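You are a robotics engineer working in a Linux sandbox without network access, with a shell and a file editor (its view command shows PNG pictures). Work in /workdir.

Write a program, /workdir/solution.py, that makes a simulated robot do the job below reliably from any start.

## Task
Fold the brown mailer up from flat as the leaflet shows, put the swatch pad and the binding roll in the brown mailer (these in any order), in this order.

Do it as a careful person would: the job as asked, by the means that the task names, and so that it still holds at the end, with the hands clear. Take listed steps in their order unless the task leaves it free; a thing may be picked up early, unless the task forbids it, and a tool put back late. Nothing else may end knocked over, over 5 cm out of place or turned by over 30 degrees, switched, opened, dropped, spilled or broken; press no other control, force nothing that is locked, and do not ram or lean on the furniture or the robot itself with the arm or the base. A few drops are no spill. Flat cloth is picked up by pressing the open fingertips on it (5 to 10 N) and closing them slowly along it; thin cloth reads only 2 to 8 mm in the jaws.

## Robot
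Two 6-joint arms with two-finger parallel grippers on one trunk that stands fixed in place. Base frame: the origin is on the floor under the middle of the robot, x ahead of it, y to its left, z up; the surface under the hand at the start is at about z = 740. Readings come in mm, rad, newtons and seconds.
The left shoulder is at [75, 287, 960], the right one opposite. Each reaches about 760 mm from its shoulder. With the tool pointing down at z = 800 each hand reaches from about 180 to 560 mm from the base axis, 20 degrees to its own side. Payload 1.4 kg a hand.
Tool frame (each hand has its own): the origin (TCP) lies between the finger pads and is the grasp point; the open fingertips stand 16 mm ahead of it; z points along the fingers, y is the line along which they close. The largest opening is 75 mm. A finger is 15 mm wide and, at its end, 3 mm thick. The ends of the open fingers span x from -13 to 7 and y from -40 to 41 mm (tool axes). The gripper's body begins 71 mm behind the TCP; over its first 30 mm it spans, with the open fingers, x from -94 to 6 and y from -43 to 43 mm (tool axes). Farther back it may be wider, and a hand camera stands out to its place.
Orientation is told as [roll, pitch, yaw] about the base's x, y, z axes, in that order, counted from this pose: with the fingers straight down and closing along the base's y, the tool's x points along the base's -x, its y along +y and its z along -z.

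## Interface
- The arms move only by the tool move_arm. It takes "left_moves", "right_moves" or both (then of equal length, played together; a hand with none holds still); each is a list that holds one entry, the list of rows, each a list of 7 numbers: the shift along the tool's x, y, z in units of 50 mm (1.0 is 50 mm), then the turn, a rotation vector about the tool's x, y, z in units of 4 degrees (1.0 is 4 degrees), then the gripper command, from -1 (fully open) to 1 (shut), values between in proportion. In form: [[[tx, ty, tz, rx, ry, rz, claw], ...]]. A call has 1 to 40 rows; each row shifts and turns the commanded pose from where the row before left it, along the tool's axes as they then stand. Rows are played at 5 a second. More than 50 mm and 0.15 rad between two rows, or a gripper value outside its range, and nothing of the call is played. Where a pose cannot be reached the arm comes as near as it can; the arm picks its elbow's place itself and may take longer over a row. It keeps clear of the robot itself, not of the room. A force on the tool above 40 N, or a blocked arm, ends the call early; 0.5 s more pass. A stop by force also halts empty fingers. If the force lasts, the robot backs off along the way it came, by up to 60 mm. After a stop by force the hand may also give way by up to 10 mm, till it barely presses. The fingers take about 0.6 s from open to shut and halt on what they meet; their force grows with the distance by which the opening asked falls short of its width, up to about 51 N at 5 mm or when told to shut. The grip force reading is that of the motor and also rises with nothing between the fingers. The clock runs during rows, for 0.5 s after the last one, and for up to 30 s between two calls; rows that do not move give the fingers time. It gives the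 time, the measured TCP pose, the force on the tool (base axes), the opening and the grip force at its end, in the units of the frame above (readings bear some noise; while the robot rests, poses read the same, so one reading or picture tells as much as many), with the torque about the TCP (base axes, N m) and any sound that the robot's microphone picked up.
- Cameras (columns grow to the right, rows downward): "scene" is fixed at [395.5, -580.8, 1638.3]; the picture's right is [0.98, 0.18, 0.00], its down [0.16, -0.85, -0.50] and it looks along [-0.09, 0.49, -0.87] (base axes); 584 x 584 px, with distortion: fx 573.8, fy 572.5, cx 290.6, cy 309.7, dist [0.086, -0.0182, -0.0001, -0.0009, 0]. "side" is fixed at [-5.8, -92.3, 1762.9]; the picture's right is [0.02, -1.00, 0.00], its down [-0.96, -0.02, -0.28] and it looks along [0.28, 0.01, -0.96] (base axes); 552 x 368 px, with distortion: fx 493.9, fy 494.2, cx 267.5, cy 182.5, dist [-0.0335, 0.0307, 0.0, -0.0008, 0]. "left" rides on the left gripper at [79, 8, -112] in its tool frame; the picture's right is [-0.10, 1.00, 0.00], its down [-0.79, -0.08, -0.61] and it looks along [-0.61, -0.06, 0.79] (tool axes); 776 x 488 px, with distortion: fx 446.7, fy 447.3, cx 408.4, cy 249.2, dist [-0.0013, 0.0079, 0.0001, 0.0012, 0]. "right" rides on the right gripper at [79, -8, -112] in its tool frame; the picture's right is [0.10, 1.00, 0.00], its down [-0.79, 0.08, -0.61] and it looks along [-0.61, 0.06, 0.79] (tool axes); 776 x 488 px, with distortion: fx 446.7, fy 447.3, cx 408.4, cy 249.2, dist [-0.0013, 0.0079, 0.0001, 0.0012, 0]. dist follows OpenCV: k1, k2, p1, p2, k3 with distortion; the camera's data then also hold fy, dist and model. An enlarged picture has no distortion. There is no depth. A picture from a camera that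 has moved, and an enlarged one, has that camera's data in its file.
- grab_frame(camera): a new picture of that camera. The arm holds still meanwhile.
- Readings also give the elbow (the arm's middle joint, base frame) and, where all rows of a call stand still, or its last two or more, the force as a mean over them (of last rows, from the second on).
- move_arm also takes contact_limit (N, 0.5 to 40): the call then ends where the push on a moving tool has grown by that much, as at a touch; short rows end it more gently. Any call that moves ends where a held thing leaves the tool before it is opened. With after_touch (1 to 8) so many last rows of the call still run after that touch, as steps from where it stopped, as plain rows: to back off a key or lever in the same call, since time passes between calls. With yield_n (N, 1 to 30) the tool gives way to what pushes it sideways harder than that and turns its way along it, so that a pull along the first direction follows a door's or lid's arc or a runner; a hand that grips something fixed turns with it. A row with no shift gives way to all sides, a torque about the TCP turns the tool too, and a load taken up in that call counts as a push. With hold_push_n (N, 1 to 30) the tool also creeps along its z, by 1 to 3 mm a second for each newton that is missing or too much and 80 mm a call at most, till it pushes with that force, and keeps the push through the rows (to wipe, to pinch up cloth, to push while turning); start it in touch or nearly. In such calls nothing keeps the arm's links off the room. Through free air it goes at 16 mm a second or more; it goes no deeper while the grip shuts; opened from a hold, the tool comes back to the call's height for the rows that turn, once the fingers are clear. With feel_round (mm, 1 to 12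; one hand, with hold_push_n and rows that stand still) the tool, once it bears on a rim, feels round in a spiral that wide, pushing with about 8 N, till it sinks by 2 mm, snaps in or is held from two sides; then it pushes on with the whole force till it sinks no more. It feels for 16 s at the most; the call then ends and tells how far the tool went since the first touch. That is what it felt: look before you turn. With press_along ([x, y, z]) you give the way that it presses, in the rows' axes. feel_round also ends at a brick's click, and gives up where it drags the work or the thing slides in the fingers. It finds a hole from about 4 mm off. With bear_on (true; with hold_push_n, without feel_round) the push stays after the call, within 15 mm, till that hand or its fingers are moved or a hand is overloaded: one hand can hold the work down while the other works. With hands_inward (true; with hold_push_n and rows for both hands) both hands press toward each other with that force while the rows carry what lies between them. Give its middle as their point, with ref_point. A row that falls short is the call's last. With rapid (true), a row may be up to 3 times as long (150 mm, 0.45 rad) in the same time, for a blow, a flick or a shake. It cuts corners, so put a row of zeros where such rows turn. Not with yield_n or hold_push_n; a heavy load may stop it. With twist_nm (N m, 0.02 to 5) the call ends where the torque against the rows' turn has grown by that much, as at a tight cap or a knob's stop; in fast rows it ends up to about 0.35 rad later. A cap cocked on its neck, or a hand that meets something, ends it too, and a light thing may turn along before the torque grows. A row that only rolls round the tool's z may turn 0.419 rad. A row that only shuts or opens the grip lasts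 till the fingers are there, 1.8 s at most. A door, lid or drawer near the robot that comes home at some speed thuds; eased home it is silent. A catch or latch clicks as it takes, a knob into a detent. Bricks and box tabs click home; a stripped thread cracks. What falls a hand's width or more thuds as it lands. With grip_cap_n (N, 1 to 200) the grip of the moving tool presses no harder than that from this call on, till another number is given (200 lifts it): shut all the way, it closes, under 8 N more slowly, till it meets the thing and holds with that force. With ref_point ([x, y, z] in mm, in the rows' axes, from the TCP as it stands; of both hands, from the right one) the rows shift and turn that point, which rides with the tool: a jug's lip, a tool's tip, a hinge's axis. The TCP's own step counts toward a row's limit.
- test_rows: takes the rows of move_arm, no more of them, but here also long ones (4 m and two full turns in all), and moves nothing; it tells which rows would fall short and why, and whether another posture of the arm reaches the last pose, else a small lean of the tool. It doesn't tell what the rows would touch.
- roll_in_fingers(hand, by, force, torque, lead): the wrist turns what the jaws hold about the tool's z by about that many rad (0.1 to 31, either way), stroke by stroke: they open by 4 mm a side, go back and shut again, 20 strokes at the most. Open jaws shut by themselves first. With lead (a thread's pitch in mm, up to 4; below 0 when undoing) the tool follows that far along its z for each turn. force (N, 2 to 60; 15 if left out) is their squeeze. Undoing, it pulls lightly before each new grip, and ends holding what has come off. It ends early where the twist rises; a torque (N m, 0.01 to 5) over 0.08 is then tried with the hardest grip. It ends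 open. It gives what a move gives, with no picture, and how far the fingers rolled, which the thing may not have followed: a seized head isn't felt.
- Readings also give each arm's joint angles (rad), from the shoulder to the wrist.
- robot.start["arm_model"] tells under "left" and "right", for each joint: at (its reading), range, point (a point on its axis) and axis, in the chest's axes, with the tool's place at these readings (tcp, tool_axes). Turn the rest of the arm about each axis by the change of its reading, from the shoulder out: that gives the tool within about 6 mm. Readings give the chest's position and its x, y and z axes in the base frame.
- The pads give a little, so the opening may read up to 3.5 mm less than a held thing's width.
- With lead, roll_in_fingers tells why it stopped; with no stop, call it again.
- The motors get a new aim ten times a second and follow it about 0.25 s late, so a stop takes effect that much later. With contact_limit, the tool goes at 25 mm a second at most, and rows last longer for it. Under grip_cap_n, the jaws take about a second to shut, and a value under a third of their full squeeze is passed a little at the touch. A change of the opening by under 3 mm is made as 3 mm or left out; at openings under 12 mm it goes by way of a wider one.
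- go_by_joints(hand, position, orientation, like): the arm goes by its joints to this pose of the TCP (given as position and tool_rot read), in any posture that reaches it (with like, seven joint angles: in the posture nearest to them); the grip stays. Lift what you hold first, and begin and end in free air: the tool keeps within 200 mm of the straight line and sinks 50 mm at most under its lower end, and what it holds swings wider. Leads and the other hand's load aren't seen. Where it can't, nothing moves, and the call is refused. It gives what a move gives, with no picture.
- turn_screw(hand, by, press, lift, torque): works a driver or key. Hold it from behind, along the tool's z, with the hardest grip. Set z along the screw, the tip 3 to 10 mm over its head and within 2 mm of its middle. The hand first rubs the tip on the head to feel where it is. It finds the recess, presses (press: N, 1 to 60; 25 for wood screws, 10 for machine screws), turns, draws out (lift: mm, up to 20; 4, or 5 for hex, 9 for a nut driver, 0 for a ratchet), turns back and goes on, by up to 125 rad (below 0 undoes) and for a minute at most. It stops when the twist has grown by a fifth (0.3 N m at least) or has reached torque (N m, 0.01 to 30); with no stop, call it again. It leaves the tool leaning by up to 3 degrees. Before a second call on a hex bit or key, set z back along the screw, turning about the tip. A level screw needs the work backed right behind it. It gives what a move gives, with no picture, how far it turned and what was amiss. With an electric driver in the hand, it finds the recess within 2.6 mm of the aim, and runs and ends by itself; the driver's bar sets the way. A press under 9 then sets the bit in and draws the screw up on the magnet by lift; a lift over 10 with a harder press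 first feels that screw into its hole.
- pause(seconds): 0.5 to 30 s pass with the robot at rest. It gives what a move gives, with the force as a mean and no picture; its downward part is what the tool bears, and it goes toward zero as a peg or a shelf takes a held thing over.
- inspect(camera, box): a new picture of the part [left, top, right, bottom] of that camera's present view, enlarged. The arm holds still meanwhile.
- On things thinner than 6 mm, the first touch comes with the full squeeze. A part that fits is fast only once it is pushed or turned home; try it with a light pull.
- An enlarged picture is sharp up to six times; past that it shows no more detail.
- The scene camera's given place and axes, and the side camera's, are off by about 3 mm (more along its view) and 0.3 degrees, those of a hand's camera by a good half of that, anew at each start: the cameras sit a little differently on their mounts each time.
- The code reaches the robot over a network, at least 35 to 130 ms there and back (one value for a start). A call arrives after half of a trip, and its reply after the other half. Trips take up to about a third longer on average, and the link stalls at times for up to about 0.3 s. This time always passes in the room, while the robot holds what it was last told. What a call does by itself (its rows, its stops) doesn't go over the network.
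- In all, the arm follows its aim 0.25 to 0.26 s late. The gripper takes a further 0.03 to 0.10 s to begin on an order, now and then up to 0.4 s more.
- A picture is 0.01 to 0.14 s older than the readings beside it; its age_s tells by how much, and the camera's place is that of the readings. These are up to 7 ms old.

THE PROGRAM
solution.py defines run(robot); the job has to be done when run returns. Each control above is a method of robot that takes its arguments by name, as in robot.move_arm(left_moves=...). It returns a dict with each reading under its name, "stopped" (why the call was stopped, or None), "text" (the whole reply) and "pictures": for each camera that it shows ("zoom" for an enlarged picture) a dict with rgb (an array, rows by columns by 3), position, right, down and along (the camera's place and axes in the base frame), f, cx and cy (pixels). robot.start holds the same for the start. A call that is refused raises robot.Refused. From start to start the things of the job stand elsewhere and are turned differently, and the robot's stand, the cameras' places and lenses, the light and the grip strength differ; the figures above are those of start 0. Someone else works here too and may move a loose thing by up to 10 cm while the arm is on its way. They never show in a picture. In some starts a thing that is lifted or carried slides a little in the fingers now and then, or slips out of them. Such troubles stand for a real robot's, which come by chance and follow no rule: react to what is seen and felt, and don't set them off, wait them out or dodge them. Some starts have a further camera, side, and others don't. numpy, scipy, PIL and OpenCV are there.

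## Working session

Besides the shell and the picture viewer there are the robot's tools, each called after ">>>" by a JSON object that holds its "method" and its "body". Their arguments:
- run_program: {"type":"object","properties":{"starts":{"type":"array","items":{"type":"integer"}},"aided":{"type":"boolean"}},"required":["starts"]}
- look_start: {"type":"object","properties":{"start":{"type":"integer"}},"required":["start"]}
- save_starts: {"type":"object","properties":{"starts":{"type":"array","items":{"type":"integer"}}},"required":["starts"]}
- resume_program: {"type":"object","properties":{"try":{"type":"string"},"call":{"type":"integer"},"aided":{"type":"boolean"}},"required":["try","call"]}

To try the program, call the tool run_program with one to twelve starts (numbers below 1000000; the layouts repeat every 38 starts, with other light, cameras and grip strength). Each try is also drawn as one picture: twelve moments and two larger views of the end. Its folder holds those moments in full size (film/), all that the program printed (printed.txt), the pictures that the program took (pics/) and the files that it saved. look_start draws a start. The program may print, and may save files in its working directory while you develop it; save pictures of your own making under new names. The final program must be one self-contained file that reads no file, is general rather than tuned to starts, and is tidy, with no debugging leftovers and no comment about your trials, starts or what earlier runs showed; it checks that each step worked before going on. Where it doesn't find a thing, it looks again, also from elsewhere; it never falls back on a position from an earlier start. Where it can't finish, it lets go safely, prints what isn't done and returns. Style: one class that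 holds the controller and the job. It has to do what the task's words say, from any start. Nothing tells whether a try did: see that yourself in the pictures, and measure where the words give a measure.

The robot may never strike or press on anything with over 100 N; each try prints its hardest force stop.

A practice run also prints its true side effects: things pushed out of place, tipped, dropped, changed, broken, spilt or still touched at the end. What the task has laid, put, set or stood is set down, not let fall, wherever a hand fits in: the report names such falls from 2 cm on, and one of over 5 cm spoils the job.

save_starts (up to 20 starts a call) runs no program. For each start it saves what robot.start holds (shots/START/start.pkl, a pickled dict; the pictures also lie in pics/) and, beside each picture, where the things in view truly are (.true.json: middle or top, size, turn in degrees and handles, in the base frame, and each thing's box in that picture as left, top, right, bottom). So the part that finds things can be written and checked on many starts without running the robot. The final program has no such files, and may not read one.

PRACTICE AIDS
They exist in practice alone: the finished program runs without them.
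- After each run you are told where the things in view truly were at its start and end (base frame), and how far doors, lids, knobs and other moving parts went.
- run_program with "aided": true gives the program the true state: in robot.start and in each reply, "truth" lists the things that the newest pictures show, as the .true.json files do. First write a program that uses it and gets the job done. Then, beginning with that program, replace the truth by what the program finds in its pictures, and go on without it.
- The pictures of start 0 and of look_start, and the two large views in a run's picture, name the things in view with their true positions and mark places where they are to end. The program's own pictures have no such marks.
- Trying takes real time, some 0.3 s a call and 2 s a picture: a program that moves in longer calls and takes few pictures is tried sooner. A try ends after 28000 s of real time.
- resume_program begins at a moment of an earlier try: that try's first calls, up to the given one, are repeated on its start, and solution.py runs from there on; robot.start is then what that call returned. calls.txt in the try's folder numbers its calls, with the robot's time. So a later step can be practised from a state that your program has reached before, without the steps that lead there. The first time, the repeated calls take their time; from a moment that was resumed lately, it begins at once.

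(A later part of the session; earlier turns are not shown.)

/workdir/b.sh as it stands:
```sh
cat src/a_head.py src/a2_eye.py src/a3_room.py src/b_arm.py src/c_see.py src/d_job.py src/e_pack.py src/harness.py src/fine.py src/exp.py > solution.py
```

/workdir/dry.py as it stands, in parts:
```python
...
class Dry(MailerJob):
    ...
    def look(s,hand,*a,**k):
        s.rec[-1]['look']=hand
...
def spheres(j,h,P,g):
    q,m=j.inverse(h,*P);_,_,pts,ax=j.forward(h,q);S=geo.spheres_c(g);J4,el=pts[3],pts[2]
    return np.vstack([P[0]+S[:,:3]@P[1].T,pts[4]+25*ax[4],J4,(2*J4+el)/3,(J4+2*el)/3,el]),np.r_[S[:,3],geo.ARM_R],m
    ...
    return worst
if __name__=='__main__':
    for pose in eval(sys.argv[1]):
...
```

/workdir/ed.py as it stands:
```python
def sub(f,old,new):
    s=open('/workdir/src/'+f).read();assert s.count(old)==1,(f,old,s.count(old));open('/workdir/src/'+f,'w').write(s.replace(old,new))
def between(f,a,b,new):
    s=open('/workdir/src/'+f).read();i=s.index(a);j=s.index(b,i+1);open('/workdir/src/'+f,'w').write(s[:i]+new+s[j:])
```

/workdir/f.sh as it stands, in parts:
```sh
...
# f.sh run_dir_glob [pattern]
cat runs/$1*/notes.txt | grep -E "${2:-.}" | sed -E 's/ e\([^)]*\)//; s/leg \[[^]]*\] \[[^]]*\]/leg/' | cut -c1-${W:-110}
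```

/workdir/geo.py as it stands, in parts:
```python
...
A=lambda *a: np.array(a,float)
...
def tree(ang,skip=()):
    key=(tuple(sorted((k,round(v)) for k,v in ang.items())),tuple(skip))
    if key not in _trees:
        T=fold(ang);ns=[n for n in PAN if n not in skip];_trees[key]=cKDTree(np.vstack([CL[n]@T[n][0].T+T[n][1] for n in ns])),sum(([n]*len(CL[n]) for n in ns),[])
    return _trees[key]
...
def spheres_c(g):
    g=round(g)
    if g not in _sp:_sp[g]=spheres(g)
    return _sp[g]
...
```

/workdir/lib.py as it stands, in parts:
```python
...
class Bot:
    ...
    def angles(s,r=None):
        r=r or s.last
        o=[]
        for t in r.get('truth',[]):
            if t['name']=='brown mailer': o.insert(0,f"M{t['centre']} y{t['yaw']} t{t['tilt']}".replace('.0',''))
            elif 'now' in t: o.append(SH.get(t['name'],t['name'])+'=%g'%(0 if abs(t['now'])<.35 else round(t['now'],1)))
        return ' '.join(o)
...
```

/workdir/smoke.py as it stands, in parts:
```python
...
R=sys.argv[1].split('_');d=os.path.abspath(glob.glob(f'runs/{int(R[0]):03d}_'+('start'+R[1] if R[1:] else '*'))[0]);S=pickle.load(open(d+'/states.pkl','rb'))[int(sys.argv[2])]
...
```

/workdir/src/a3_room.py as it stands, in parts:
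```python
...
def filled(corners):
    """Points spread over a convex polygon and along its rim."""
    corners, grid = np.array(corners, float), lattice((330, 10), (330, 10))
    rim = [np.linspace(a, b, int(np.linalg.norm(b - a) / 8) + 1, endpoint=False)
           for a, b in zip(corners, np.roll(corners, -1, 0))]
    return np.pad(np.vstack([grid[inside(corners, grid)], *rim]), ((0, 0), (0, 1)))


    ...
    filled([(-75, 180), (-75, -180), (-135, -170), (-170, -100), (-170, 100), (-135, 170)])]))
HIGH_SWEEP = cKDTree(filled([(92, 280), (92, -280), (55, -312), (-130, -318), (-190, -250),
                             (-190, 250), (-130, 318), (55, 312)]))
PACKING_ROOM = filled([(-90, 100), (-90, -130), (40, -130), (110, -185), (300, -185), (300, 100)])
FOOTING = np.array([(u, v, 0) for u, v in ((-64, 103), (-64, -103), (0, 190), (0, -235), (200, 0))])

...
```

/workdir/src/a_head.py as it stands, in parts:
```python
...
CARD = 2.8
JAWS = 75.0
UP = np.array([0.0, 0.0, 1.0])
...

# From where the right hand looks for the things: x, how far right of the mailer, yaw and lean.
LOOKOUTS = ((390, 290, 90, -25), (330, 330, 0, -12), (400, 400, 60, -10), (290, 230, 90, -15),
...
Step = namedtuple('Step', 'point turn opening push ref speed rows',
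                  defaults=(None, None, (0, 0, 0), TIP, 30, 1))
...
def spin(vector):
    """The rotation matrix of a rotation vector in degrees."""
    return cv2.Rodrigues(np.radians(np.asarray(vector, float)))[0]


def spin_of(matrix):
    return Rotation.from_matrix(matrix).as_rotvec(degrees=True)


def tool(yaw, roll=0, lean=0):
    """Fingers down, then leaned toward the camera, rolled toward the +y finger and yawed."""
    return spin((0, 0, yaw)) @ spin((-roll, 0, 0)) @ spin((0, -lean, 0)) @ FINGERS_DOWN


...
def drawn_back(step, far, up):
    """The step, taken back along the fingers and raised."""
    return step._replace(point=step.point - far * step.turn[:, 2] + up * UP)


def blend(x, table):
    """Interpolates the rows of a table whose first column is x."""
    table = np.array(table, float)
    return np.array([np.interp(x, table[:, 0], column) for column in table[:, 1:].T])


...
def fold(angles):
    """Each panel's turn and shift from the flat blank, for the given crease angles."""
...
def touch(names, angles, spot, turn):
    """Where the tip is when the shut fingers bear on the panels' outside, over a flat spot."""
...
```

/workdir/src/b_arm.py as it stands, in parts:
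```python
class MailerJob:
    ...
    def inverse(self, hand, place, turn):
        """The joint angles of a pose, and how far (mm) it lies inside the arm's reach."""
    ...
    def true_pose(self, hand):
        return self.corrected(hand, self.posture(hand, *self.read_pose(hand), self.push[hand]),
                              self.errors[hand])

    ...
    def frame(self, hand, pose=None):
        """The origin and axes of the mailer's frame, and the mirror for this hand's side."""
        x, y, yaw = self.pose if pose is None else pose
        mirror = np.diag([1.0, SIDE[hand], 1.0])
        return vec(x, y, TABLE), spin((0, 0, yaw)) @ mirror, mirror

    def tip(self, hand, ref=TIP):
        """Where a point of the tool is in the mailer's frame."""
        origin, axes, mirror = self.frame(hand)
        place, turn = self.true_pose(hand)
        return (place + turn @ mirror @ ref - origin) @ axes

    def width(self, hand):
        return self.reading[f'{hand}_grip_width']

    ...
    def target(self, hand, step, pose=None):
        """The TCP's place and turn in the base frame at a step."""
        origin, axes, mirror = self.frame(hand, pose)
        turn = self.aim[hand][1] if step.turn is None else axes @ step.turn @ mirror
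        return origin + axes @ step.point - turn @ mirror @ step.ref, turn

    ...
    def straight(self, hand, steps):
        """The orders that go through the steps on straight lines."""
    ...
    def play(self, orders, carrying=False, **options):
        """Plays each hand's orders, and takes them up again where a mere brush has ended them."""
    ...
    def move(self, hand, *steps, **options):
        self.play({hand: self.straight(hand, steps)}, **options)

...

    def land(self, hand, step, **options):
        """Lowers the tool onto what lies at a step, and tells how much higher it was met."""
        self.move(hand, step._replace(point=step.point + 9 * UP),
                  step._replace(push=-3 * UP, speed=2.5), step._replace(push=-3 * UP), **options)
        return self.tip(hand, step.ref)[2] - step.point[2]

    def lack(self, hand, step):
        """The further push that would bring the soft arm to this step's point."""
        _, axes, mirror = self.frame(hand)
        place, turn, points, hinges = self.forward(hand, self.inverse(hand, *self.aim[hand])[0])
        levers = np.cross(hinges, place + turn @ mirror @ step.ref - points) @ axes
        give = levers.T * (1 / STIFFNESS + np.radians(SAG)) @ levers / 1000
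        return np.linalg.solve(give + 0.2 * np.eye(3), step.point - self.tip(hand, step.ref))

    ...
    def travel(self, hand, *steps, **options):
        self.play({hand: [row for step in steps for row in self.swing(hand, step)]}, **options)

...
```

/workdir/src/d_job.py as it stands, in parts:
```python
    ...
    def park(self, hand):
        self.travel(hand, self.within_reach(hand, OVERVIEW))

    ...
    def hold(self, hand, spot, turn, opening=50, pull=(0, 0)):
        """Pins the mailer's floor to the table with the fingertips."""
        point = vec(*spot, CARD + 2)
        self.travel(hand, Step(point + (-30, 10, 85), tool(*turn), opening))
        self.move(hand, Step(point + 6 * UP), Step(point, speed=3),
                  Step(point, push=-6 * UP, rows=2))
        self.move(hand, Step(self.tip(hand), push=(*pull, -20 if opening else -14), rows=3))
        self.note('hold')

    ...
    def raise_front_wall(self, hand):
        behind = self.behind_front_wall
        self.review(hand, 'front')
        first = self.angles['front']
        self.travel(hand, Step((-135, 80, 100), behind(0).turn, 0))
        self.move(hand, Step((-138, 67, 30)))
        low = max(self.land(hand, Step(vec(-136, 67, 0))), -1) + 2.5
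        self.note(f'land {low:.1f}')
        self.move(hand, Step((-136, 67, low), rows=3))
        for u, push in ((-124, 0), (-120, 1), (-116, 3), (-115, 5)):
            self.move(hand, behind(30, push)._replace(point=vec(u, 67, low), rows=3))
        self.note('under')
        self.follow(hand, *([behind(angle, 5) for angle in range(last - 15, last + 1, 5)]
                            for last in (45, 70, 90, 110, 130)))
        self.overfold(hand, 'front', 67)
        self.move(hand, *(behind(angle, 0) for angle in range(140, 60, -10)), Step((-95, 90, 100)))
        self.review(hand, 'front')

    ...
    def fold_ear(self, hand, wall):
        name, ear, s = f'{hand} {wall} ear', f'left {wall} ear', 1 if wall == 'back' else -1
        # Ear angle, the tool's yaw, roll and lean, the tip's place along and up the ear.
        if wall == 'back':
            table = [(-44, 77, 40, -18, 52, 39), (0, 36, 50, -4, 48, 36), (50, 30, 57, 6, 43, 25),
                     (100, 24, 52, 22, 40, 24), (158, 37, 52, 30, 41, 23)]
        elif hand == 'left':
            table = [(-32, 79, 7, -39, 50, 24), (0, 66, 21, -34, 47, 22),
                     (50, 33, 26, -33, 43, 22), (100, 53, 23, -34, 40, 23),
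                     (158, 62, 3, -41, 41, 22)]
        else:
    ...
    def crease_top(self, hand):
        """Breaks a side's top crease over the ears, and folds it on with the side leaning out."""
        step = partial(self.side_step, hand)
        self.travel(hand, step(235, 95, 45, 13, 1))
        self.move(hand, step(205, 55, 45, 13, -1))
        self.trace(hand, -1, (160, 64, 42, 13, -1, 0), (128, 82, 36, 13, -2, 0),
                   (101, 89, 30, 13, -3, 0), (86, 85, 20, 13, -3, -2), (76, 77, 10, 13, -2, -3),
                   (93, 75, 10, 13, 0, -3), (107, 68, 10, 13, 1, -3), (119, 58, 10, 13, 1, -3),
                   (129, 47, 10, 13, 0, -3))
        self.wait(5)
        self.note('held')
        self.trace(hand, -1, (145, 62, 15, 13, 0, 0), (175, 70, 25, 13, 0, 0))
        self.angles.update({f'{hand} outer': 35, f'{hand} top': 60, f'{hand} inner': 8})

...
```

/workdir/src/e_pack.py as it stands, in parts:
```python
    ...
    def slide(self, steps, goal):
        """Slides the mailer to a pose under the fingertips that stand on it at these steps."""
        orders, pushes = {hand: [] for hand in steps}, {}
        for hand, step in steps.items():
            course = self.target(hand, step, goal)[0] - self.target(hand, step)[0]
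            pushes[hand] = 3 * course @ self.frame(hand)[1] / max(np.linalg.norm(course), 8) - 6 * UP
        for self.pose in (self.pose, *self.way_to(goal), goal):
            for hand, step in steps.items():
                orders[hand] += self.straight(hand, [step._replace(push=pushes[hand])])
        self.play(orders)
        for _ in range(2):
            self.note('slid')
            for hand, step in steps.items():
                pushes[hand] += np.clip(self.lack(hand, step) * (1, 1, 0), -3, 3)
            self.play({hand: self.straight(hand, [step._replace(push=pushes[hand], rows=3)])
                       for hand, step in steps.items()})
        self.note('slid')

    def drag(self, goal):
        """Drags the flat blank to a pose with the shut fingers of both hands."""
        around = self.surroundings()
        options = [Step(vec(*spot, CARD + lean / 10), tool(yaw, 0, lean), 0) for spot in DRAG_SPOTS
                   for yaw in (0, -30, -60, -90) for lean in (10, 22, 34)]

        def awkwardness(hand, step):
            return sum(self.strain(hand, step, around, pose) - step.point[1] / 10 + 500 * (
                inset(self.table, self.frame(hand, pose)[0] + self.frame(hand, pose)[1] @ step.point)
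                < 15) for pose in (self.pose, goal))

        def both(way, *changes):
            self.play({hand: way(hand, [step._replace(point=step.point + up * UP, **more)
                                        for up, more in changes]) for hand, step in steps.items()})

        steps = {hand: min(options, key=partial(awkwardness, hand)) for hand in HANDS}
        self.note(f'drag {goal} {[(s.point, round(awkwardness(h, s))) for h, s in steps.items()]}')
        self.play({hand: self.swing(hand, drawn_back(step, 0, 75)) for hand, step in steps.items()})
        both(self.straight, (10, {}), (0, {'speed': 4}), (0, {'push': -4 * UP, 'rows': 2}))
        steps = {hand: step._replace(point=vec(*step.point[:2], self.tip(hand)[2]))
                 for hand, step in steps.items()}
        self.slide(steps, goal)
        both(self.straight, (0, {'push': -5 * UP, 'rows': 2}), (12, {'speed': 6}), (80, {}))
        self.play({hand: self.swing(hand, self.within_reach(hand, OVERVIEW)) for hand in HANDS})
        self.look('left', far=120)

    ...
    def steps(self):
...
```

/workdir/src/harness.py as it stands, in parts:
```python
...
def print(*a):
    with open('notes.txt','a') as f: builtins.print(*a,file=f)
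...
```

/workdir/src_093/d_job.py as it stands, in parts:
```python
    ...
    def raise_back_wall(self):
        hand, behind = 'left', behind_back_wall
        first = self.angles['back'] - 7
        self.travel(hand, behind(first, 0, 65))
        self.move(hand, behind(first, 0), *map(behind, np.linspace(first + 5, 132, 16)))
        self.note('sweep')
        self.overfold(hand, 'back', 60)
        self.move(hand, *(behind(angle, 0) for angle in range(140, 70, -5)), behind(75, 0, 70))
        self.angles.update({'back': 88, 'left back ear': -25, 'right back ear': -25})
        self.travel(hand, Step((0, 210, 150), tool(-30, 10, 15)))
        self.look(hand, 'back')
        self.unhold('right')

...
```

```bash
cd /workdir && cat cho.py | cut -c1-240 | head -70; sed -n 1,26p geo.py | cut -c1-200; grep -l "back.*ear\|Lbe" t[0-9]*.py | tail -5
```

```text
from geo import *
from scipy.optimize import differential_evolution as DE
POSES=[(x,y,a) for x,y in((375,50),(425,-20),(375,160),(375,280),(440,130),(440,262)) for a in(3,17)]
def lerp(a,b,f): return A(*a)+(A(*b)-A(*a))*np.clip(f,0,1)
LID=('B','lid','Lw','Lbe','tk')
def sweep(x):
    W=[];a,b,c=x[0:3],x[3:6],x[6:9]
    for th in (14,30,50,70,90,110,130):
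        R=tool(*lerp(a,b,(th-14)/56));W.append(WP(touch(LID,{'B':th},(x[9],x[10]),R),R,{'B':th},skip=('Lw',)))
    for f in(.33,.66,1):
        R=tool(*lerp(b,c,f));W.append(WP(touch(LID,{'B':130},lerp(x[9:11],(110,60),f),R),R,{'B':130},skip=LID))
    for th in(140,152):
        an={'B':th,'Lbe':-30,'Rbe':-30};W.append(WP(touch(LID,an,(110,60),R),R,an,skip=('B',)))
    return W
def hold(x,W): return [WP((x[0],x[1],2.8),tool(*x[2:5]),w['ang'],skip=('base',)) for w in W]
UP={'B':89,'Lbe':-35,'Rbe':-35}
def front(x):
    W=[];R=tool(-90,-x[0],x[1]);W.append(WP((-128,25,.5),R,UP,75,(0,-37.5,16),('F',)))
    W.append(WP((-64-58*.7,25,41),R,dict(UP,F=45),75,(0,-37.5,16),('F',)))
    for th in(25,50,75,100,125,152):
        an=dict(UP,F=th);R=tool(-90,-np.interp(th,[25,100],[x[2],x[3]]),x[1])
        if th>140: an.update(Lfe=-30,Rfe=-30)
        W.append(WP(touch(('F',),an,(-108,x[4]),R),R,an,skip=('F',)))
    return W
UP2=dict(UP,F=89,Lfe=-35,Rfe=-35)
def ear(k,x,base):
    W=[];n='L'+k+'e';su=-1 if k=='f' else 1
    for e in(-55,-20,15,50,85,120,156):
        an=dict(base,**{n:e});R=tool(*lerp(x[0:3],x[3:6],(e+55)/211));W.append(WP(touch((n,),an,(su*(64+x[6]),140),R),R,an,skip=(n,)))
    return W
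UP3=dict(UP2,Lfe=92,Lbe=92,Rfe=92,Rbe=92)
def chain(x):
    W=[];l=x[0];u=x[1];sk=('LI','LT','LO')
    def w(p,roll,g,k,O,T,I): W.append(WP((u,*p),tool(0,roll,l),dict(UP3,LO=O,LT=T,LI=I),g,(0,k*g/2,16),sk))
    w((232,.5),20,75,1,0,0,0);w((205,44),20,75,1,0,10,35);w((222,2),40,75,1,0,0,12)
    w((160,85),35,70,1,45,8,18);w((100,90),30,60,1,85,8,18);w((80,75),30,50,1,90,45,18);w((66,66),30,50,1,90,70,18);w((66,66),0,0,1,90,70,18)
    w((66,66),0,62,-1,90,70,18);w((68,32),0,46,-1,90,98,40);w((80,12),0,32,-1,90,98,65);w((96,10),0,9,-1,90,70,110)
    return W
def score(side,W,poses=POSES,H=None):
    """per pose: (ik margin, slab, card, other hand)"""
    out=[];cc=None
    for P in poses:
        b=body(side,W,P);c=card_clear(W,b).min() if cc is None or P[2]>10 else cc;cc=c
        o=[b['m'].min(),b['slab'].min(),c]
        if H is not None: o.append(pair(b,body(-side,H,P)).min())
        out.append(o)
    return np.array(out)
def opt(f,bounds,it=25,pop=8,seed=0):
    r=DE(lambda x:-f(x),bounds,maxiter=it,popsize=pop,seed=seed,polish=False,tol=0);return np.round(r.x),-r.fun
soft=lambda s,cap=(30,25,15,30):(lambda m:m.min()+.05*m.mean())(np.minimum(s-np.array(cap[:s.shape[1]]),0))
import numpy as np, cv2, pickle
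from scipy.spatial import cKDTree
from scipy.spatial.transform import Rotation as Rot
np.set_printoptions(precision=1,suppress=True,linewidth=200)
A=lambda *a: np.array(a,float)
Z=A(0,0,1);R0=np.diag([-1.,1.,-1.]);MIR=np.diag([1.,-1,1]);rad=np.radians
def rv(v): return cv2.Rodrigues(np.asarray(v,float))[0]
def Rx(d): return rv([rad(d),0,0])
def Ry(d): return rv([0,rad(d),0])
def Rz(d): return rv([0,0,rad(d)])
def tool(yaw,roll=0,lean=0): return Rz(yaw)@Rx(-roll)@Ry(-lean)@R0
LO=A(-2.58,-1.53,.035,-1.535,.035,-2.059);HI=A(3.0,2.05,3.05,1.535,3.1,2.059)
def ik(side,p,R):
    """p (n,3), R (n,3,3) -> q (n,6), margin (n,), arm points (n,4,3)"""
    W=p-R@A(43.8,0,166.4)-A(60,300*side,960);az=np.arctan2(W[:,1],W[:,0]);e=np.stack([np.cos(az),np.sin(az),0*az],1);t=np.stack([-e[:,1],e[:,0],0*az],1)
    a=R[:,:,2];q5=np.arcsin(np.clip((a*t).sum(1),-1,1));phi=np.arctan2(-a[:,2],(a*e).sum(1))
    f=e*np.cos(phi)[:,None]-Z*np.sin(phi)[:,None];up=np.cross(f,t)
    q6=np.arctan2(-(R[:,:,1]*up).sum(1),-(R[:,:,0]*up).sum(1))
    J4=W-74*f;r=(J4*e).sum(1)-20;z=J4[:,2];D=np.hypot(r,z);L1,L2=264,252.2
    g=np.arccos(np.clip((D*D-L1*L1-L2*L2)/(2*L1*L2),-1,1));q3=g+0.2408
    q2=np.arctan2(r,z)-np.arctan2(L2*np.sin(g),L1+L2*np.cos(g));q4=phi-q2-q3+np.pi/2
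    q=np.stack([-az,q2,q3,q4,q5+np.pi/2,q6],1)
    m=np.minimum(np.minimum(q-LO,HI-q).min(1)*200,L1+L2-D)
    o=A(60,300*side,960);el=e*(20+L1*np.sin(q2))[:,None]+Z*(L1*np.cos(q2))[:,None]
    return q,m,np.stack([W+25*up,J4,(2*J4+el)/3,(J4+2*el)/3,el],1)+o
ARM_R=A(45,42,38,38,48)
t44.py
t51.py
t52.py
t64.py
t72.py
```

```bash
cd /workdir && cat > t80.py <<'E'
import sys;A=sys.argv;sys.argv=['x']
exec(open('dry.py').read().split("if __name__")[0])
j=Dry(30,(389,135,10));tray=(289,-385)
def on_ear(angle,turn,along,up,wall=88):
    turn=tool(*turn);an={'back':wall,'left back ear':angle};return Step(touch(['left back ear'],an,(64+up,100+along),turn),turn,0)
def board(C,rr,tray):
    d=np.stack([((tray[0]+195+.5*(C[:,2]-740))-C[:,0])*.894,C[:,1]-tray[1]-340,C[:,2]-1010],1);return np.where((d>0).any(1),np.linalg.norm(np.maximum(d,0),axis=1),d.max(1))-rr
table = [(-44, 77, 40, -18, 52, 39), (0, 36, 50, -4, 48, 36), (50, 30, 57, 6, 43, 25),(100, 24, 52, 22, 40, 24), (158, 37, 52, 30, 41, 23)]
for a in(-44,-30,-15,0,25,50):
    *turn,al,up=blend(a,table);st=on_ear(a,turn,al,up);P=j.target('right',st);C,rr,m=spheres(j,'right',P,0);b=board(C,rr,tray);i=b.argmin()
    print(a,st.point,b[i].round(),(C[i]-P[0])@P[1],rr[i],(C[i]-(389,135,740))@spin((0,0,10)))
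for r in('104_7','099_3','094'):
    import glob
    d=glob.glob('runs/'+r.replace('_','_start')+'*')[0];print([l[:90] for l in open(d+'/notes.txt') if 'look' in l and 'be:' in l])
E
python3 t80.py
```

```text
-44 [112. 127.  39.] -25.0 [-81.  35. -74.] 13.0 [ 124. -232.  108.]
-30 [105. 136.  38.] -31.0 [-80.  11. -61.] 12.0 [ 120. -235.   86.]
-15 [ 94. 143.  37.] -32.0 [-80.  11. -61.] 12.0 [ 123. -238.   89.]
0 [ 79. 148.  37.] -31.0 [-80. -11. -61.] 12.0 [ 112. -248.   74.]
25 [ 54. 145.  32.] -7.0 [-80. -11. -61.] 12.0 [  83. -246.   70.]
50 [ 37. 133.  27.] 12.0 [-80. -11. -61.] 12.0 [  60. -236.   64.]
['[362] look45 n86 a0.91 Rbe:-21/-21: r(61,168,137) e(1,-2,2) F(1,0,0) g0/37   \n', '[395] look46 n69 a0.88 Rbe:91/91: r(-14,164,105) e(1,-1,0) F(3,-1,-2) g0/36 Rbe=91  \n', '[452] look50 n78 a0.91 Lbe:-20/-20: l(74,162,128) e(0,0,2) F(-1,-2,1) g0/40   \n', '[484] look51 n59 a0.96 Lbe:91/93: l(-10,165,109) e(1,0,0) F(0,-1,-1) g0/39 Lbe=93  \n']
[]
['[232] look31 n65 a0.90 Rbe:-23/-23: r(60,169,136) e(0,1,1) F(3,0,1) g0/41   \n', '[265] look32 n45 a0.86 Rbe:91/90: r(-16,164,102) e(-1,-1,-1) F(2,-1,-2) g0/41 Rbe=90  \n', '[321] look36 n70 a0.93 Lbe:-23/-23: l(72,164,125) e(1,1,-1) F(0,0,1) g0/41   \n', '[354] look37 n47 a0.96 Lbe:94/94: l(-10,165,107) e(1,1,-2) F(1,-1,-2) g0/41 Lbe=94  \n']
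```

```bash
cd /workdir && cat > t81.py <<'E'
import sys;A=sys.argv;sys.argv=['x']
exec(open('dry.py').read().split("if __name__")[0])
from scipy.optimize import differential_evolution as DE
j=Dry(30,(389,135,10))
CASES=[((389,135,10),(289,-385)),((403,235,12),(339,-235)),((417,30,8),None),((430,200,9),None)]
def on_ear(angle,turn,along,up,wall=88):
    turn=tool(*turn);an={'back':wall,'left back ear':angle};return Step(touch(['left back ear'],an,(64+up,100+along),turn),turn,0)
def board(C,rr,tray):
    d=np.stack([((tray[0]+195+.5*(C[:,2]-740))-C[:,0])*.894,C[:,1]-tray[1]-340,C[:,2]-1010],1);return np.where((d>0).any(1),np.linalg.norm(np.maximum(d,0),axis=1),d.max(1))-rr
ANG=(-44,-22,0,25,50,75);TR={a:(geo.tree({'B':88,'F':85,'Lbe':a})[0],geo.tree({'B':88,'F':85,'Lbe':a},('Lbe',))[0]) for a in ANG}
S=geo.spheres_c(0);nf=len(S)-32;tipz=16-S[:,2]
def ev(x,full=False):
    table=[(-44,*x[0:3],52,x[9]),(0,*x[3:6],48,x[10]),(50,*x[6:9],43,25),(100,24,52,22,40,24)];out=[]
    for a in ANG:
        *turn,al,up=blend(a,table);st=on_ear(a,turn,al,up);C=st.point-16*st.turn[:,2]+S[:,:3]@st.turn.T
        d=TR[a][0].query(C)[0];d[:nf]=TR[a][1].query(C[:nf])[0]+5;card=(d-S[:,3]-1.4).min();tb=(C[:,2]-S[:,3]+np.maximum(0,22-tipz*.35)).min()
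        T,Sh=fold({'back':88,'left back ear':a})['left back ear'];off=-((st.point-Sh)@T)[2]
        ik=bd=99
        for pose,tray in CASES:
            P=j.target('right',st,pose);ik=min(ik,j.inverse('right',*P)[1])
            if tray: bd=min(bd,board(P[0]+S[:,:3]@P[1].T,S[:,3],tray).min())
        out.append((card,tb,ik,bd,off))
    o=np.array(out)
    if full: return o
    rot=sum(np.linalg.norm(spin_of(tool(*a[1:4]).T@tool(*b[1:4]))) for a,b in zip(table,table[1:]))
    return (np.maximum((16,22,28,12)-o[:,:4],0)**2).sum()+(np.maximum(o[:,4]-8,0)**2).sum()+rot/3
x0=[77,40,-18,36,50,-4,30,57,6,39,36];print(ev(x0));print(ev(x0,1).T)
r=DE(ev,[(-30,130),(-20,70),(-60,40)]*3+[(22,42)]*2,maxiter=70,popsize=7,seed=int(A[1]),tol=0,polish=False,x0=x0);print(r.x.round(),r.fun);print(ev(r.x,1).T)
E
export OMP_NUM_THREADS=1 OPENBLAS_NUM_THREADS=1; (python3 t81.py 1 > o1.txt & python3 t81.py 2 >o2.txt; wait); cat o1.txt; tail -6 o2.txt
```

```text
5676.652094196616
[[ 13.  24.  36.  33.  28.  27.]
 [ 50.  51.  51.  45.  34.  37.]
 [ 62.  65.  69.  99.  99.  99.]
 [-25. -32. -31.  -7.  12.  35.]
 [ 14.  16.  13.   8.   6.   5.]]
[ 92.  43. -19.  84.  33. -13.  87.  31. -21.  42.  42.] 333.2343321618867
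[[ 5. 15. 18. 28. 27. 26.]
 [48. 58. 62. 54. 44. 47.]
 [27. 33. 39. 35. 28. 99.]
 [ 1.  8. 19. 25. 35. 50.]
 [12. 10.  9. 12.  8.  6.]]
[44. 35. 24.  0. 40. 39. 37. 45.  1. 42. 42.] 1061.829256502849
[[-9.  2. 24. 33. 28. 27.]
 [60. 60. 60. 54. 47. 46.]
 [45. 81. 99. 99. 99. 99.]
 [ 9.  6.  9. 13. 16. 37.]
 [16. 16. 12. 10.  6.  6.]]
```

```bash
cd /workdir && python3 - <<'E'
s=open('t81.py').read()
s=s.replace("ANG=(-44,-22,0,25,50,75)","ANG=(-40,-40,-40,-22,0,25,50,75,100,125,155)").replace("geo.tree({'B':88,'F':85,'Lbe':a})","geo.tree({'B':88,'F':85,'Lbe':max(a,-24)})")
s=s.replace("table=[(-44,*x[0:3],52,x[9]),(0,*x[3:6],48,x[10]),(50,*x[6:9],43,25),(100,24,52,22,40,24)]","table=[(-40,*x[0:3],52,x[9]),(0,*x[3:6],48,x[10]),(50,*x[6:9],43,25),(100,*x[11:14],40,24),(158,37,52,30,41,23)]")
s=s.replace("for a in ANG:\n","for n,a in enumerate(ANG):\n").replace("st=on_ear(a,turn,al,up);C=","st0=on_ear(a,turn,al,up);st=drawn_back(st0,*((95,25),(30,10),(0,0))[min(n,2)]);C=").replace("((st.point-Sh)","((st0.point-Sh)")
s=s.replace("x0=[77,40,-18,36,50,-4,30,57,6,39,36];print(ev(x0));print(ev(x0,1).T)","x0=[92,43,-19,84,33,-13,70,35,-10,40,38,24,52,22]")
s=s.replace("[(-30,130),(-20,70),(-60,40)]*3+[(22,42)]*2,maxiter=70,popsize=7","[(40,125),(10,65),(-50,15)]*2+[(10,110),(10,65),(-40,25)]+[(26,41)]*2+[(10,90),(20,65),(-20,35)],maxiter=90,popsize=6")
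open('t81.py','w').write(s)
E
export OMP_NUM_THREADS=1 OPENBLAS_NUM_THREADS=1; (python3 t81.py 1 > o1.txt & python3 t81.py 2 >o2.txt; wait); cat o1.txt o2.txt
```

```text
[ 91.  41. -18.  83.  31. -13.  72.  29. -19.  41.  40.  38.  51.  -4.] 345.78863412635366
[[ 27.  11.   7.  15.  18.  25.  26.  27.  23.  18.  16.]
 [143.  82.  50.  59.  61.  54.  46.  47.  40.  41.  35.]
 [ 27.  27.  27.  35.  44.  63.  80.  99.  99.  99.  99.]
 [ 78.  26.   1.   6.  14.  13.  15.  26.  23.  49.  75.]
 [ 12.  12.  12.  10.  10.  11.   6.   5.   4.   3.   2.]]
[ 90.  41. -18.  87.  30. -13.  85.  21. -27.  41.  41.  46.  54. -15.] 334.0622667649923
[[ 27.  11.   7.  14.  16.  27.  27.  27.  21.  20.  16.]
 [143.  82.  50.  60.  61.  54.  41.  36.  24.  40.  35.]
 [ 28.  28.  28.  29.  29.  34.  33.  98.  99.  99.  99.]
 [ 78.  26.   1.   7.  19.  15.  13.  20.  13.  43.  74.]
 [ 12.  12.  12.  10.   9.  10.   6.   5.   3.   2.   2.]]
```

```bash
cd /workdir && sed -n '/== stage 2/,/== stage 4/p' runs/104_start7/notes.txt | cut -c1-120 | grep -v "RETRY\|a0.9[0-9] :"; sed -n '/== stage 2/,/== stage 3/p' runs/104_start31/notes.txt | cut -c1-120| grep -v "RETRY\|a0.9[0-9] :"
```

```text
== stage 2 at 132.9
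[145] down -2: l(-91,68,4) e(-2,3,1) F(-2,-1,29) g75/0   
[148] roll6: l(-87,66,10) e(-2,1,2) F(-6,-3,30) g66/14 front=10  
[149] roll15: l(-88,66,16) e(-3,1,3) F(-6,-1,32) g66/15 front=20  
[150] roll24: l(-87,66,22) e(-5,1,4) F(-6,-3,30) g64/11 front=30  
[152] roll32: l(-85,65,28) e(-6,0,5) F(-4,-2,29) g63/11 front=40  
[161] look30 n230 a0.97 front:18/18: l(-70,223,151) e(0,0,1) F(2,2,1) g75/0 front=18  
[168] down -2: l(86,114,7) e(0,1,4) F(-6,-1,30) g74/0   
[170] roll7: l(87,113,11) e(4,0,1) F(4,0,28) g61/15 back=11  
[171] roll16: l(86,113,15) e(4,0,1) F(1,-2,29) g54/0 back=2  
[173] look32 n104 a0.95 back:2/2: l(66,115,91) e(1,0,-1) F(0,0,-2) g75/0   
[178] down -2: l(86,115,7) e(0,2,4) F(-6,0,31) g74/0   
[182] roll7: l(89,113,10) e(6,0,1) F(2,-1,29) g59/15 back=12  
[183] roll16: l(88,113,17) e(7,0,2) F(4,1,24) g58/15 back=23  
[185] roll26: l(86,113,22) e(7,0,3) F(5,1,25) g50/0 back=4 lid=-2  
[187] look34 n104 a0.94 back:2/4: l(65,113,91) e(0,-2,0) F(2,-1,-1) g75/0   
[192] down -2: l(86,114,7) e(0,1,4) F(-4,-1,31) g74/0   
[194] roll7: l(93,112,11) e(11,-1,2) F(3,0,27) g51/13 back=11  
[197] TROUBLE the mailer has moved: l(63,112,92) e(-1,-1,0) F(-1,1,0) g75/0 back=4 M[-18  -2   3] 
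[203] look37 n95 a0.68 back:3/4: l(-50,223,150) e(3,0,0) F(2,0,0) g75/0  M[-8 -1  1] 
[210] down -2: l(87,118,7) e(1,5,4) F(-2,0,30) g74/0 back=2  
[212] roll7: l(83,117,11) e(0,4,1) F(3,1,28) g68/15 back=15  
[214] roll16: l(82,117,16) e(1,4,1) F(4,2,30) g67/14 back=26  
[215] roll26: l(79,118,22) e(1,5,2) F(3,2,28) g65/12 Lbe=2 back=38  
[217] roll35: l(77,120,27) e(2,7,3) F(-1,-1,34) g62/9 back=49  
[224] look39 n73 a0.95 back:16/16: l(65,113,93) e(1,-1,1) F(1,0,-2) g75/0 back=16  
== stage 3 at 227.7
[234] hold: r(-26,50,8) e(0,-4,1) F(-1,0,13) g0/36   
[241] under: l(226,102,47) e(1,1,0) F(3,1,-2) g75/0   
[247] lift: l(-23,91,114) e(1,-1,0) F(4,0,0) g75/1 back=117 Lw=5 lid=7  
[256] look41 n0 a0.61 back:63/61: l(145,151,131) e(0,0,2) F(0,0,0) g75/0 back=61 Lw=2 lid=1  
== stage 4 at 255.8
== stage 2 at 93.5
[105] down -2: l(-96,64,2) e(-7,-1,-2) F(0,-1,24) g75/0  M[-1 -5  0] 
[108] roll6: l(-90,66,8) e(-4,1,-1) F(-4,0,22) g67/14 front=10 M[-1 -5  0] 
[110] roll15: l(-90,68,13) e(-6,3,-1) F(-3,-2,25) g63/13 front=19 M[-1 -5  0] 
[111] roll24: l(-85,68,16) e(-3,3,-2) F(-6,1,20) g51/0 front=5 M[-2 -5  0] 
[116] look27 n201 a0.96 front:3/5: l(-69,226,149) e(0,0,-1) F(2,0,1) g75/0   
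[122] down 0: l(-95,64,3) e(-6,-1,-2) F(-1,0,26) g75/0   
[125] roll8: l(-90,65,8) e(-5,0,-1) F(-6,-1,26) g66/11 front=14  
[126] roll16: l(-89,66,14) e(-5,1,-1) F(-4,-1,26) g65/11 front=23  
[128] roll24: l(-87,67,19) e(-5,2,0) F(-5,-1,26) g64/10 front=33  
[130] roll32: l(-84,68,23) e(-5,3,1) F(-7,0,24) g63/9 front=42  
[139] look29 n211 a0.97 front:20/20: l(-74,220,150) e(0,0,0) F(3,0,1) g75/0 front=20  
[146] down -2: l(85,111,3) e(-1,-2,-1) F(-1,-1,25) g75/0   
[148] roll7: l(82,108,6) e(-1,-5,-3) F(5,0,24) g64/16 back=11 Lbe=3  
[150] roll16: l(76,108,9) e(-6,-5,-6) F(3,0,23) g52/0 back=2 Lbe=0  
[152] look31 n104 a0.90 back:1/2: l(63,114,91) e(-2,-1,-1) F(0,1,0) g75/0   
[157] down -2: l(85,111,2) e(-1,-2,-1) F(1,0,27) g75/0   
[160] roll7: l(81,109,6) e(-2,-4,-3) F(6,-2,27) g68/14 back=13  
[161] roll16: l(80,108,11) e(-2,-5,-3) F(6,-2,28) g67/15 back=25 Lbe=2  
[163] roll26: l(79,107,15) e(0,-6,-5) F(5,0,22) g56/9 back=31 Lbe=5 M[-3  0  1] 
[164] roll35: l(77,106,17) e(2,-7,-6) F(8,0,20) g51/11 back=37 M[-5 -1  1] 
[167] look33 n82 a0.89 back:9/10: l(74,111,91) e(-1,-3,-1) F(0,0,-1) g75/0 back=10 Lbe=1  
== stage 3 at 170.1
```

```bash
cd /workdir && cat > e.py <<'E'
from ed import *
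between('b_arm.py',"    def land(","    def lack",'''    def land(self, hand, step):
        """Lowers the tool till it bears on what lies near a step; tells how much higher that is."""
        self.move(hand, drawn_back(step, 0, 18), drawn_back(step, 0, 14))
        free = self.reading[f'{hand}_wrist_force'][2]
        for height in np.arange(11, -8, -2.5):
            self.move(hand, drawn_back(step, 0, height))
            if self.reading[f'{hand}_wrist_force'][2] > free + 6:
                break
        return self.tip(hand, step.ref)[2] - step.point[2]

''')
between('d_job.py',"        # Ear angle, the tool's yaw","        def on_ear",'''        table = EAR_PATHS[hand, wall]

''')
sub('a_head.py',"# From where the right hand looks",'''# How a hand sweeps an ear in: the ear's angle, the tool's yaw, roll and lean, and the place of
# the fingertips along and up the ear.
EAR_PATHS = {
    ('left', 'back'): ((-44, 77, 40, -18, 52, 39), (0, 36, 50, -4, 48, 36), (50, 30, 57, 6, 43, 25),
                       (100, 24, 52, 22, 40, 24), (158, 37, 52, 30, 41, 23)),
    ('right', 'back'): ((-40, 91, 41, -18, 52, 41), (0, 83, 31, -13, 48, 39),
                        (50, 72, 29, -19, 43, 25), (100, 38, 51, -4, 40, 24),
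                        (158, 37, 52, 30, 41, 23)),
    ('left', 'front'): ((-32, 79, 7, -39, 50, 24), (0, 66, 21, -34, 47, 22),
                        (50, 33, 26, -33, 43, 22), (100, 53, 23, -34, 40, 23),
                        (158, 62, 3, -41, 41, 22)),
    ('right', 'front'): ((-32, -98, -33, 34, 51, 22), (0, -107, -44, 31, 48, 22),
                         (50, -111, -36, 34, 43, 22), (100, -64, 18, 42, 41, 22),
                         (158, -86, 16, 48, 41, 22))}

# From where the right hand looks''')
between('a3_room.py',"HIGH_SWEEP =","PACKING_ROOM",'''HIGH_SWEEP = cKDTree(filled([(58, 180), (58, -180), (38, -312), (-130, -318), (-190, -250),
                             (-190, 250), (-130, 318), (38, 312)]))
''')
sub('a3_room.py',"(0, 190), (0, -235)","(0, 235), (0, -235)")
sub('d_job.py','''        self.move(hand, Step(point + 6 * UP), Step(point, speed=3),
                  Step(point, push=-6 * UP, rows=2))
''','''        self.land(hand, Step(point))
''')
sub('d_job.py',"(*pull, -20 if opening else -14)","(*pull, -18 if opening else -13)")
sub('d_job.py',"        self.move(hand, Step((-138, 67, 30)))\n","")
sub('d_job.py',"self.travel(hand, step(235, 95, 45, 13, 1))","self.travel(hand, step(230, 92, 40, 13, 1))")
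between('e_pack.py',"        both(self.straight, (10, {})","        self.slide(steps, goal)",'''        steps = {hand: drawn_back(step, 0, self.land(hand, step)) for hand, step in steps.items()}
''')
between('e_pack.py',"        def both(way","        steps = {hand: min(","")
sub('e_pack.py',"""        both(self.straight, (0, {'push': -5 * UP, 'rows': 2}), (12, {'speed': 6}), (80, {}))
""","""        self.play({hand: self.straight(hand, [step._replace(push=-5 * UP, rows=2),
                                              drawn_back(step, 0, 12)._replace(speed=6),
                                              drawn_back(step, 0, 80)])
                   for hand, step in steps.items()})
""")
sub('e_pack.py',"max(np.linalg.norm(course), 8) - 6 * UP","max(np.linalg.norm(course), 8) - 8 * UP")
E
python3 e.py; cat > src/exp.py <<'E'
LAST=2
def setup(j):
    def trial():
        hand='left';self=j;s,v,lean,height=1,113,-7,55.5;ahead=70.8-height
        def step(roll, opening=None, push=(0, 0, 0), above=0, **more):
            sin, cos = np.sin(np.radians(roll)), np.cos(np.radians(roll))
            gap = opening or ahead * cos - 1.5 + np.sqrt(height ** 2 - (ahead * sin) ** 2)
            return Step((s * (64 - ahead - above * sin), v, CARD + 2 + above * cos),tool(-90, -s * roll, lean), opening or gap - 18, push,(0, -s * gap / 2, 16), **more)
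        def n(t):
            p=j.tip(hand,(0,-j.width(hand)/2,16));R=j.frame(hand)[1].T@j.true_pose(hand)[1]
            return f"{t}:u{p[0]:.0f},z{p[2]:.0f},r{np.degrees(np.arcsin(R[2,1])):.0f},g{j.width(hand):.0f}/{j.reading['left_finger_force']:.0f},F{j.reading['left_wrist_force'][0]:.0f},{j.reading['left_wrist_force'][2]:.0f},B{j.robot.angles['back']:.0f}"
        self.park('right')
        for first,down,seq in [(-2,26,[(-2,0,18),(7,4,18),(14,5,18)]),
                               (-2,26,[(-2,4,8),(2,4,11),(7,5,14),(14,6,15)]),
                               (-2,26,[(-2,7,8),(2,7,11),(7,8,14),(14,8,15)]),
                               (-1,30,[(-1,4,10),(2,5,12),(7,6,12),(14,7,12)]),
                               (-2,26,[(-2,4,8),(2,4,8),(7,5,9),(14,6,10)])]:
            self.travel(hand, step(first, JAWS, above=80));super(Dev,j).look(hand)
            self.move(hand, step(first, JAWS, above=12), step(first, JAWS, speed=4),step(first, JAWS, -down * UP));o=[n('d')]
            for roll,side,cap in seq:
                self.move(hand, step(roll, push=(-side,0,-down),rows=3 if roll>0 else 2), grip_cap_n=cap);o.append(n(roll))
            self.move(hand, step(roll, JAWS, -6 * UP, rows=3), step(15, JAWS, -3 * UP),step(15, JAWS, above=80), grip_cap_n=200)
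            print(' '.join(o),'rest',round(j.robot.angles['back']))
    j.stages=lambda:[None,None,trial]
E
sh b.sh; python3 smoke.py 104_7 2 | tail -1; python3 smoke.py 104_31 2 | tail -1
```

```text
resume 104_start7 [['66', '132.9'], ['67', '133.0']]
resume 104_start31 [['47', '93.5'], ['48', '93.5']]
```

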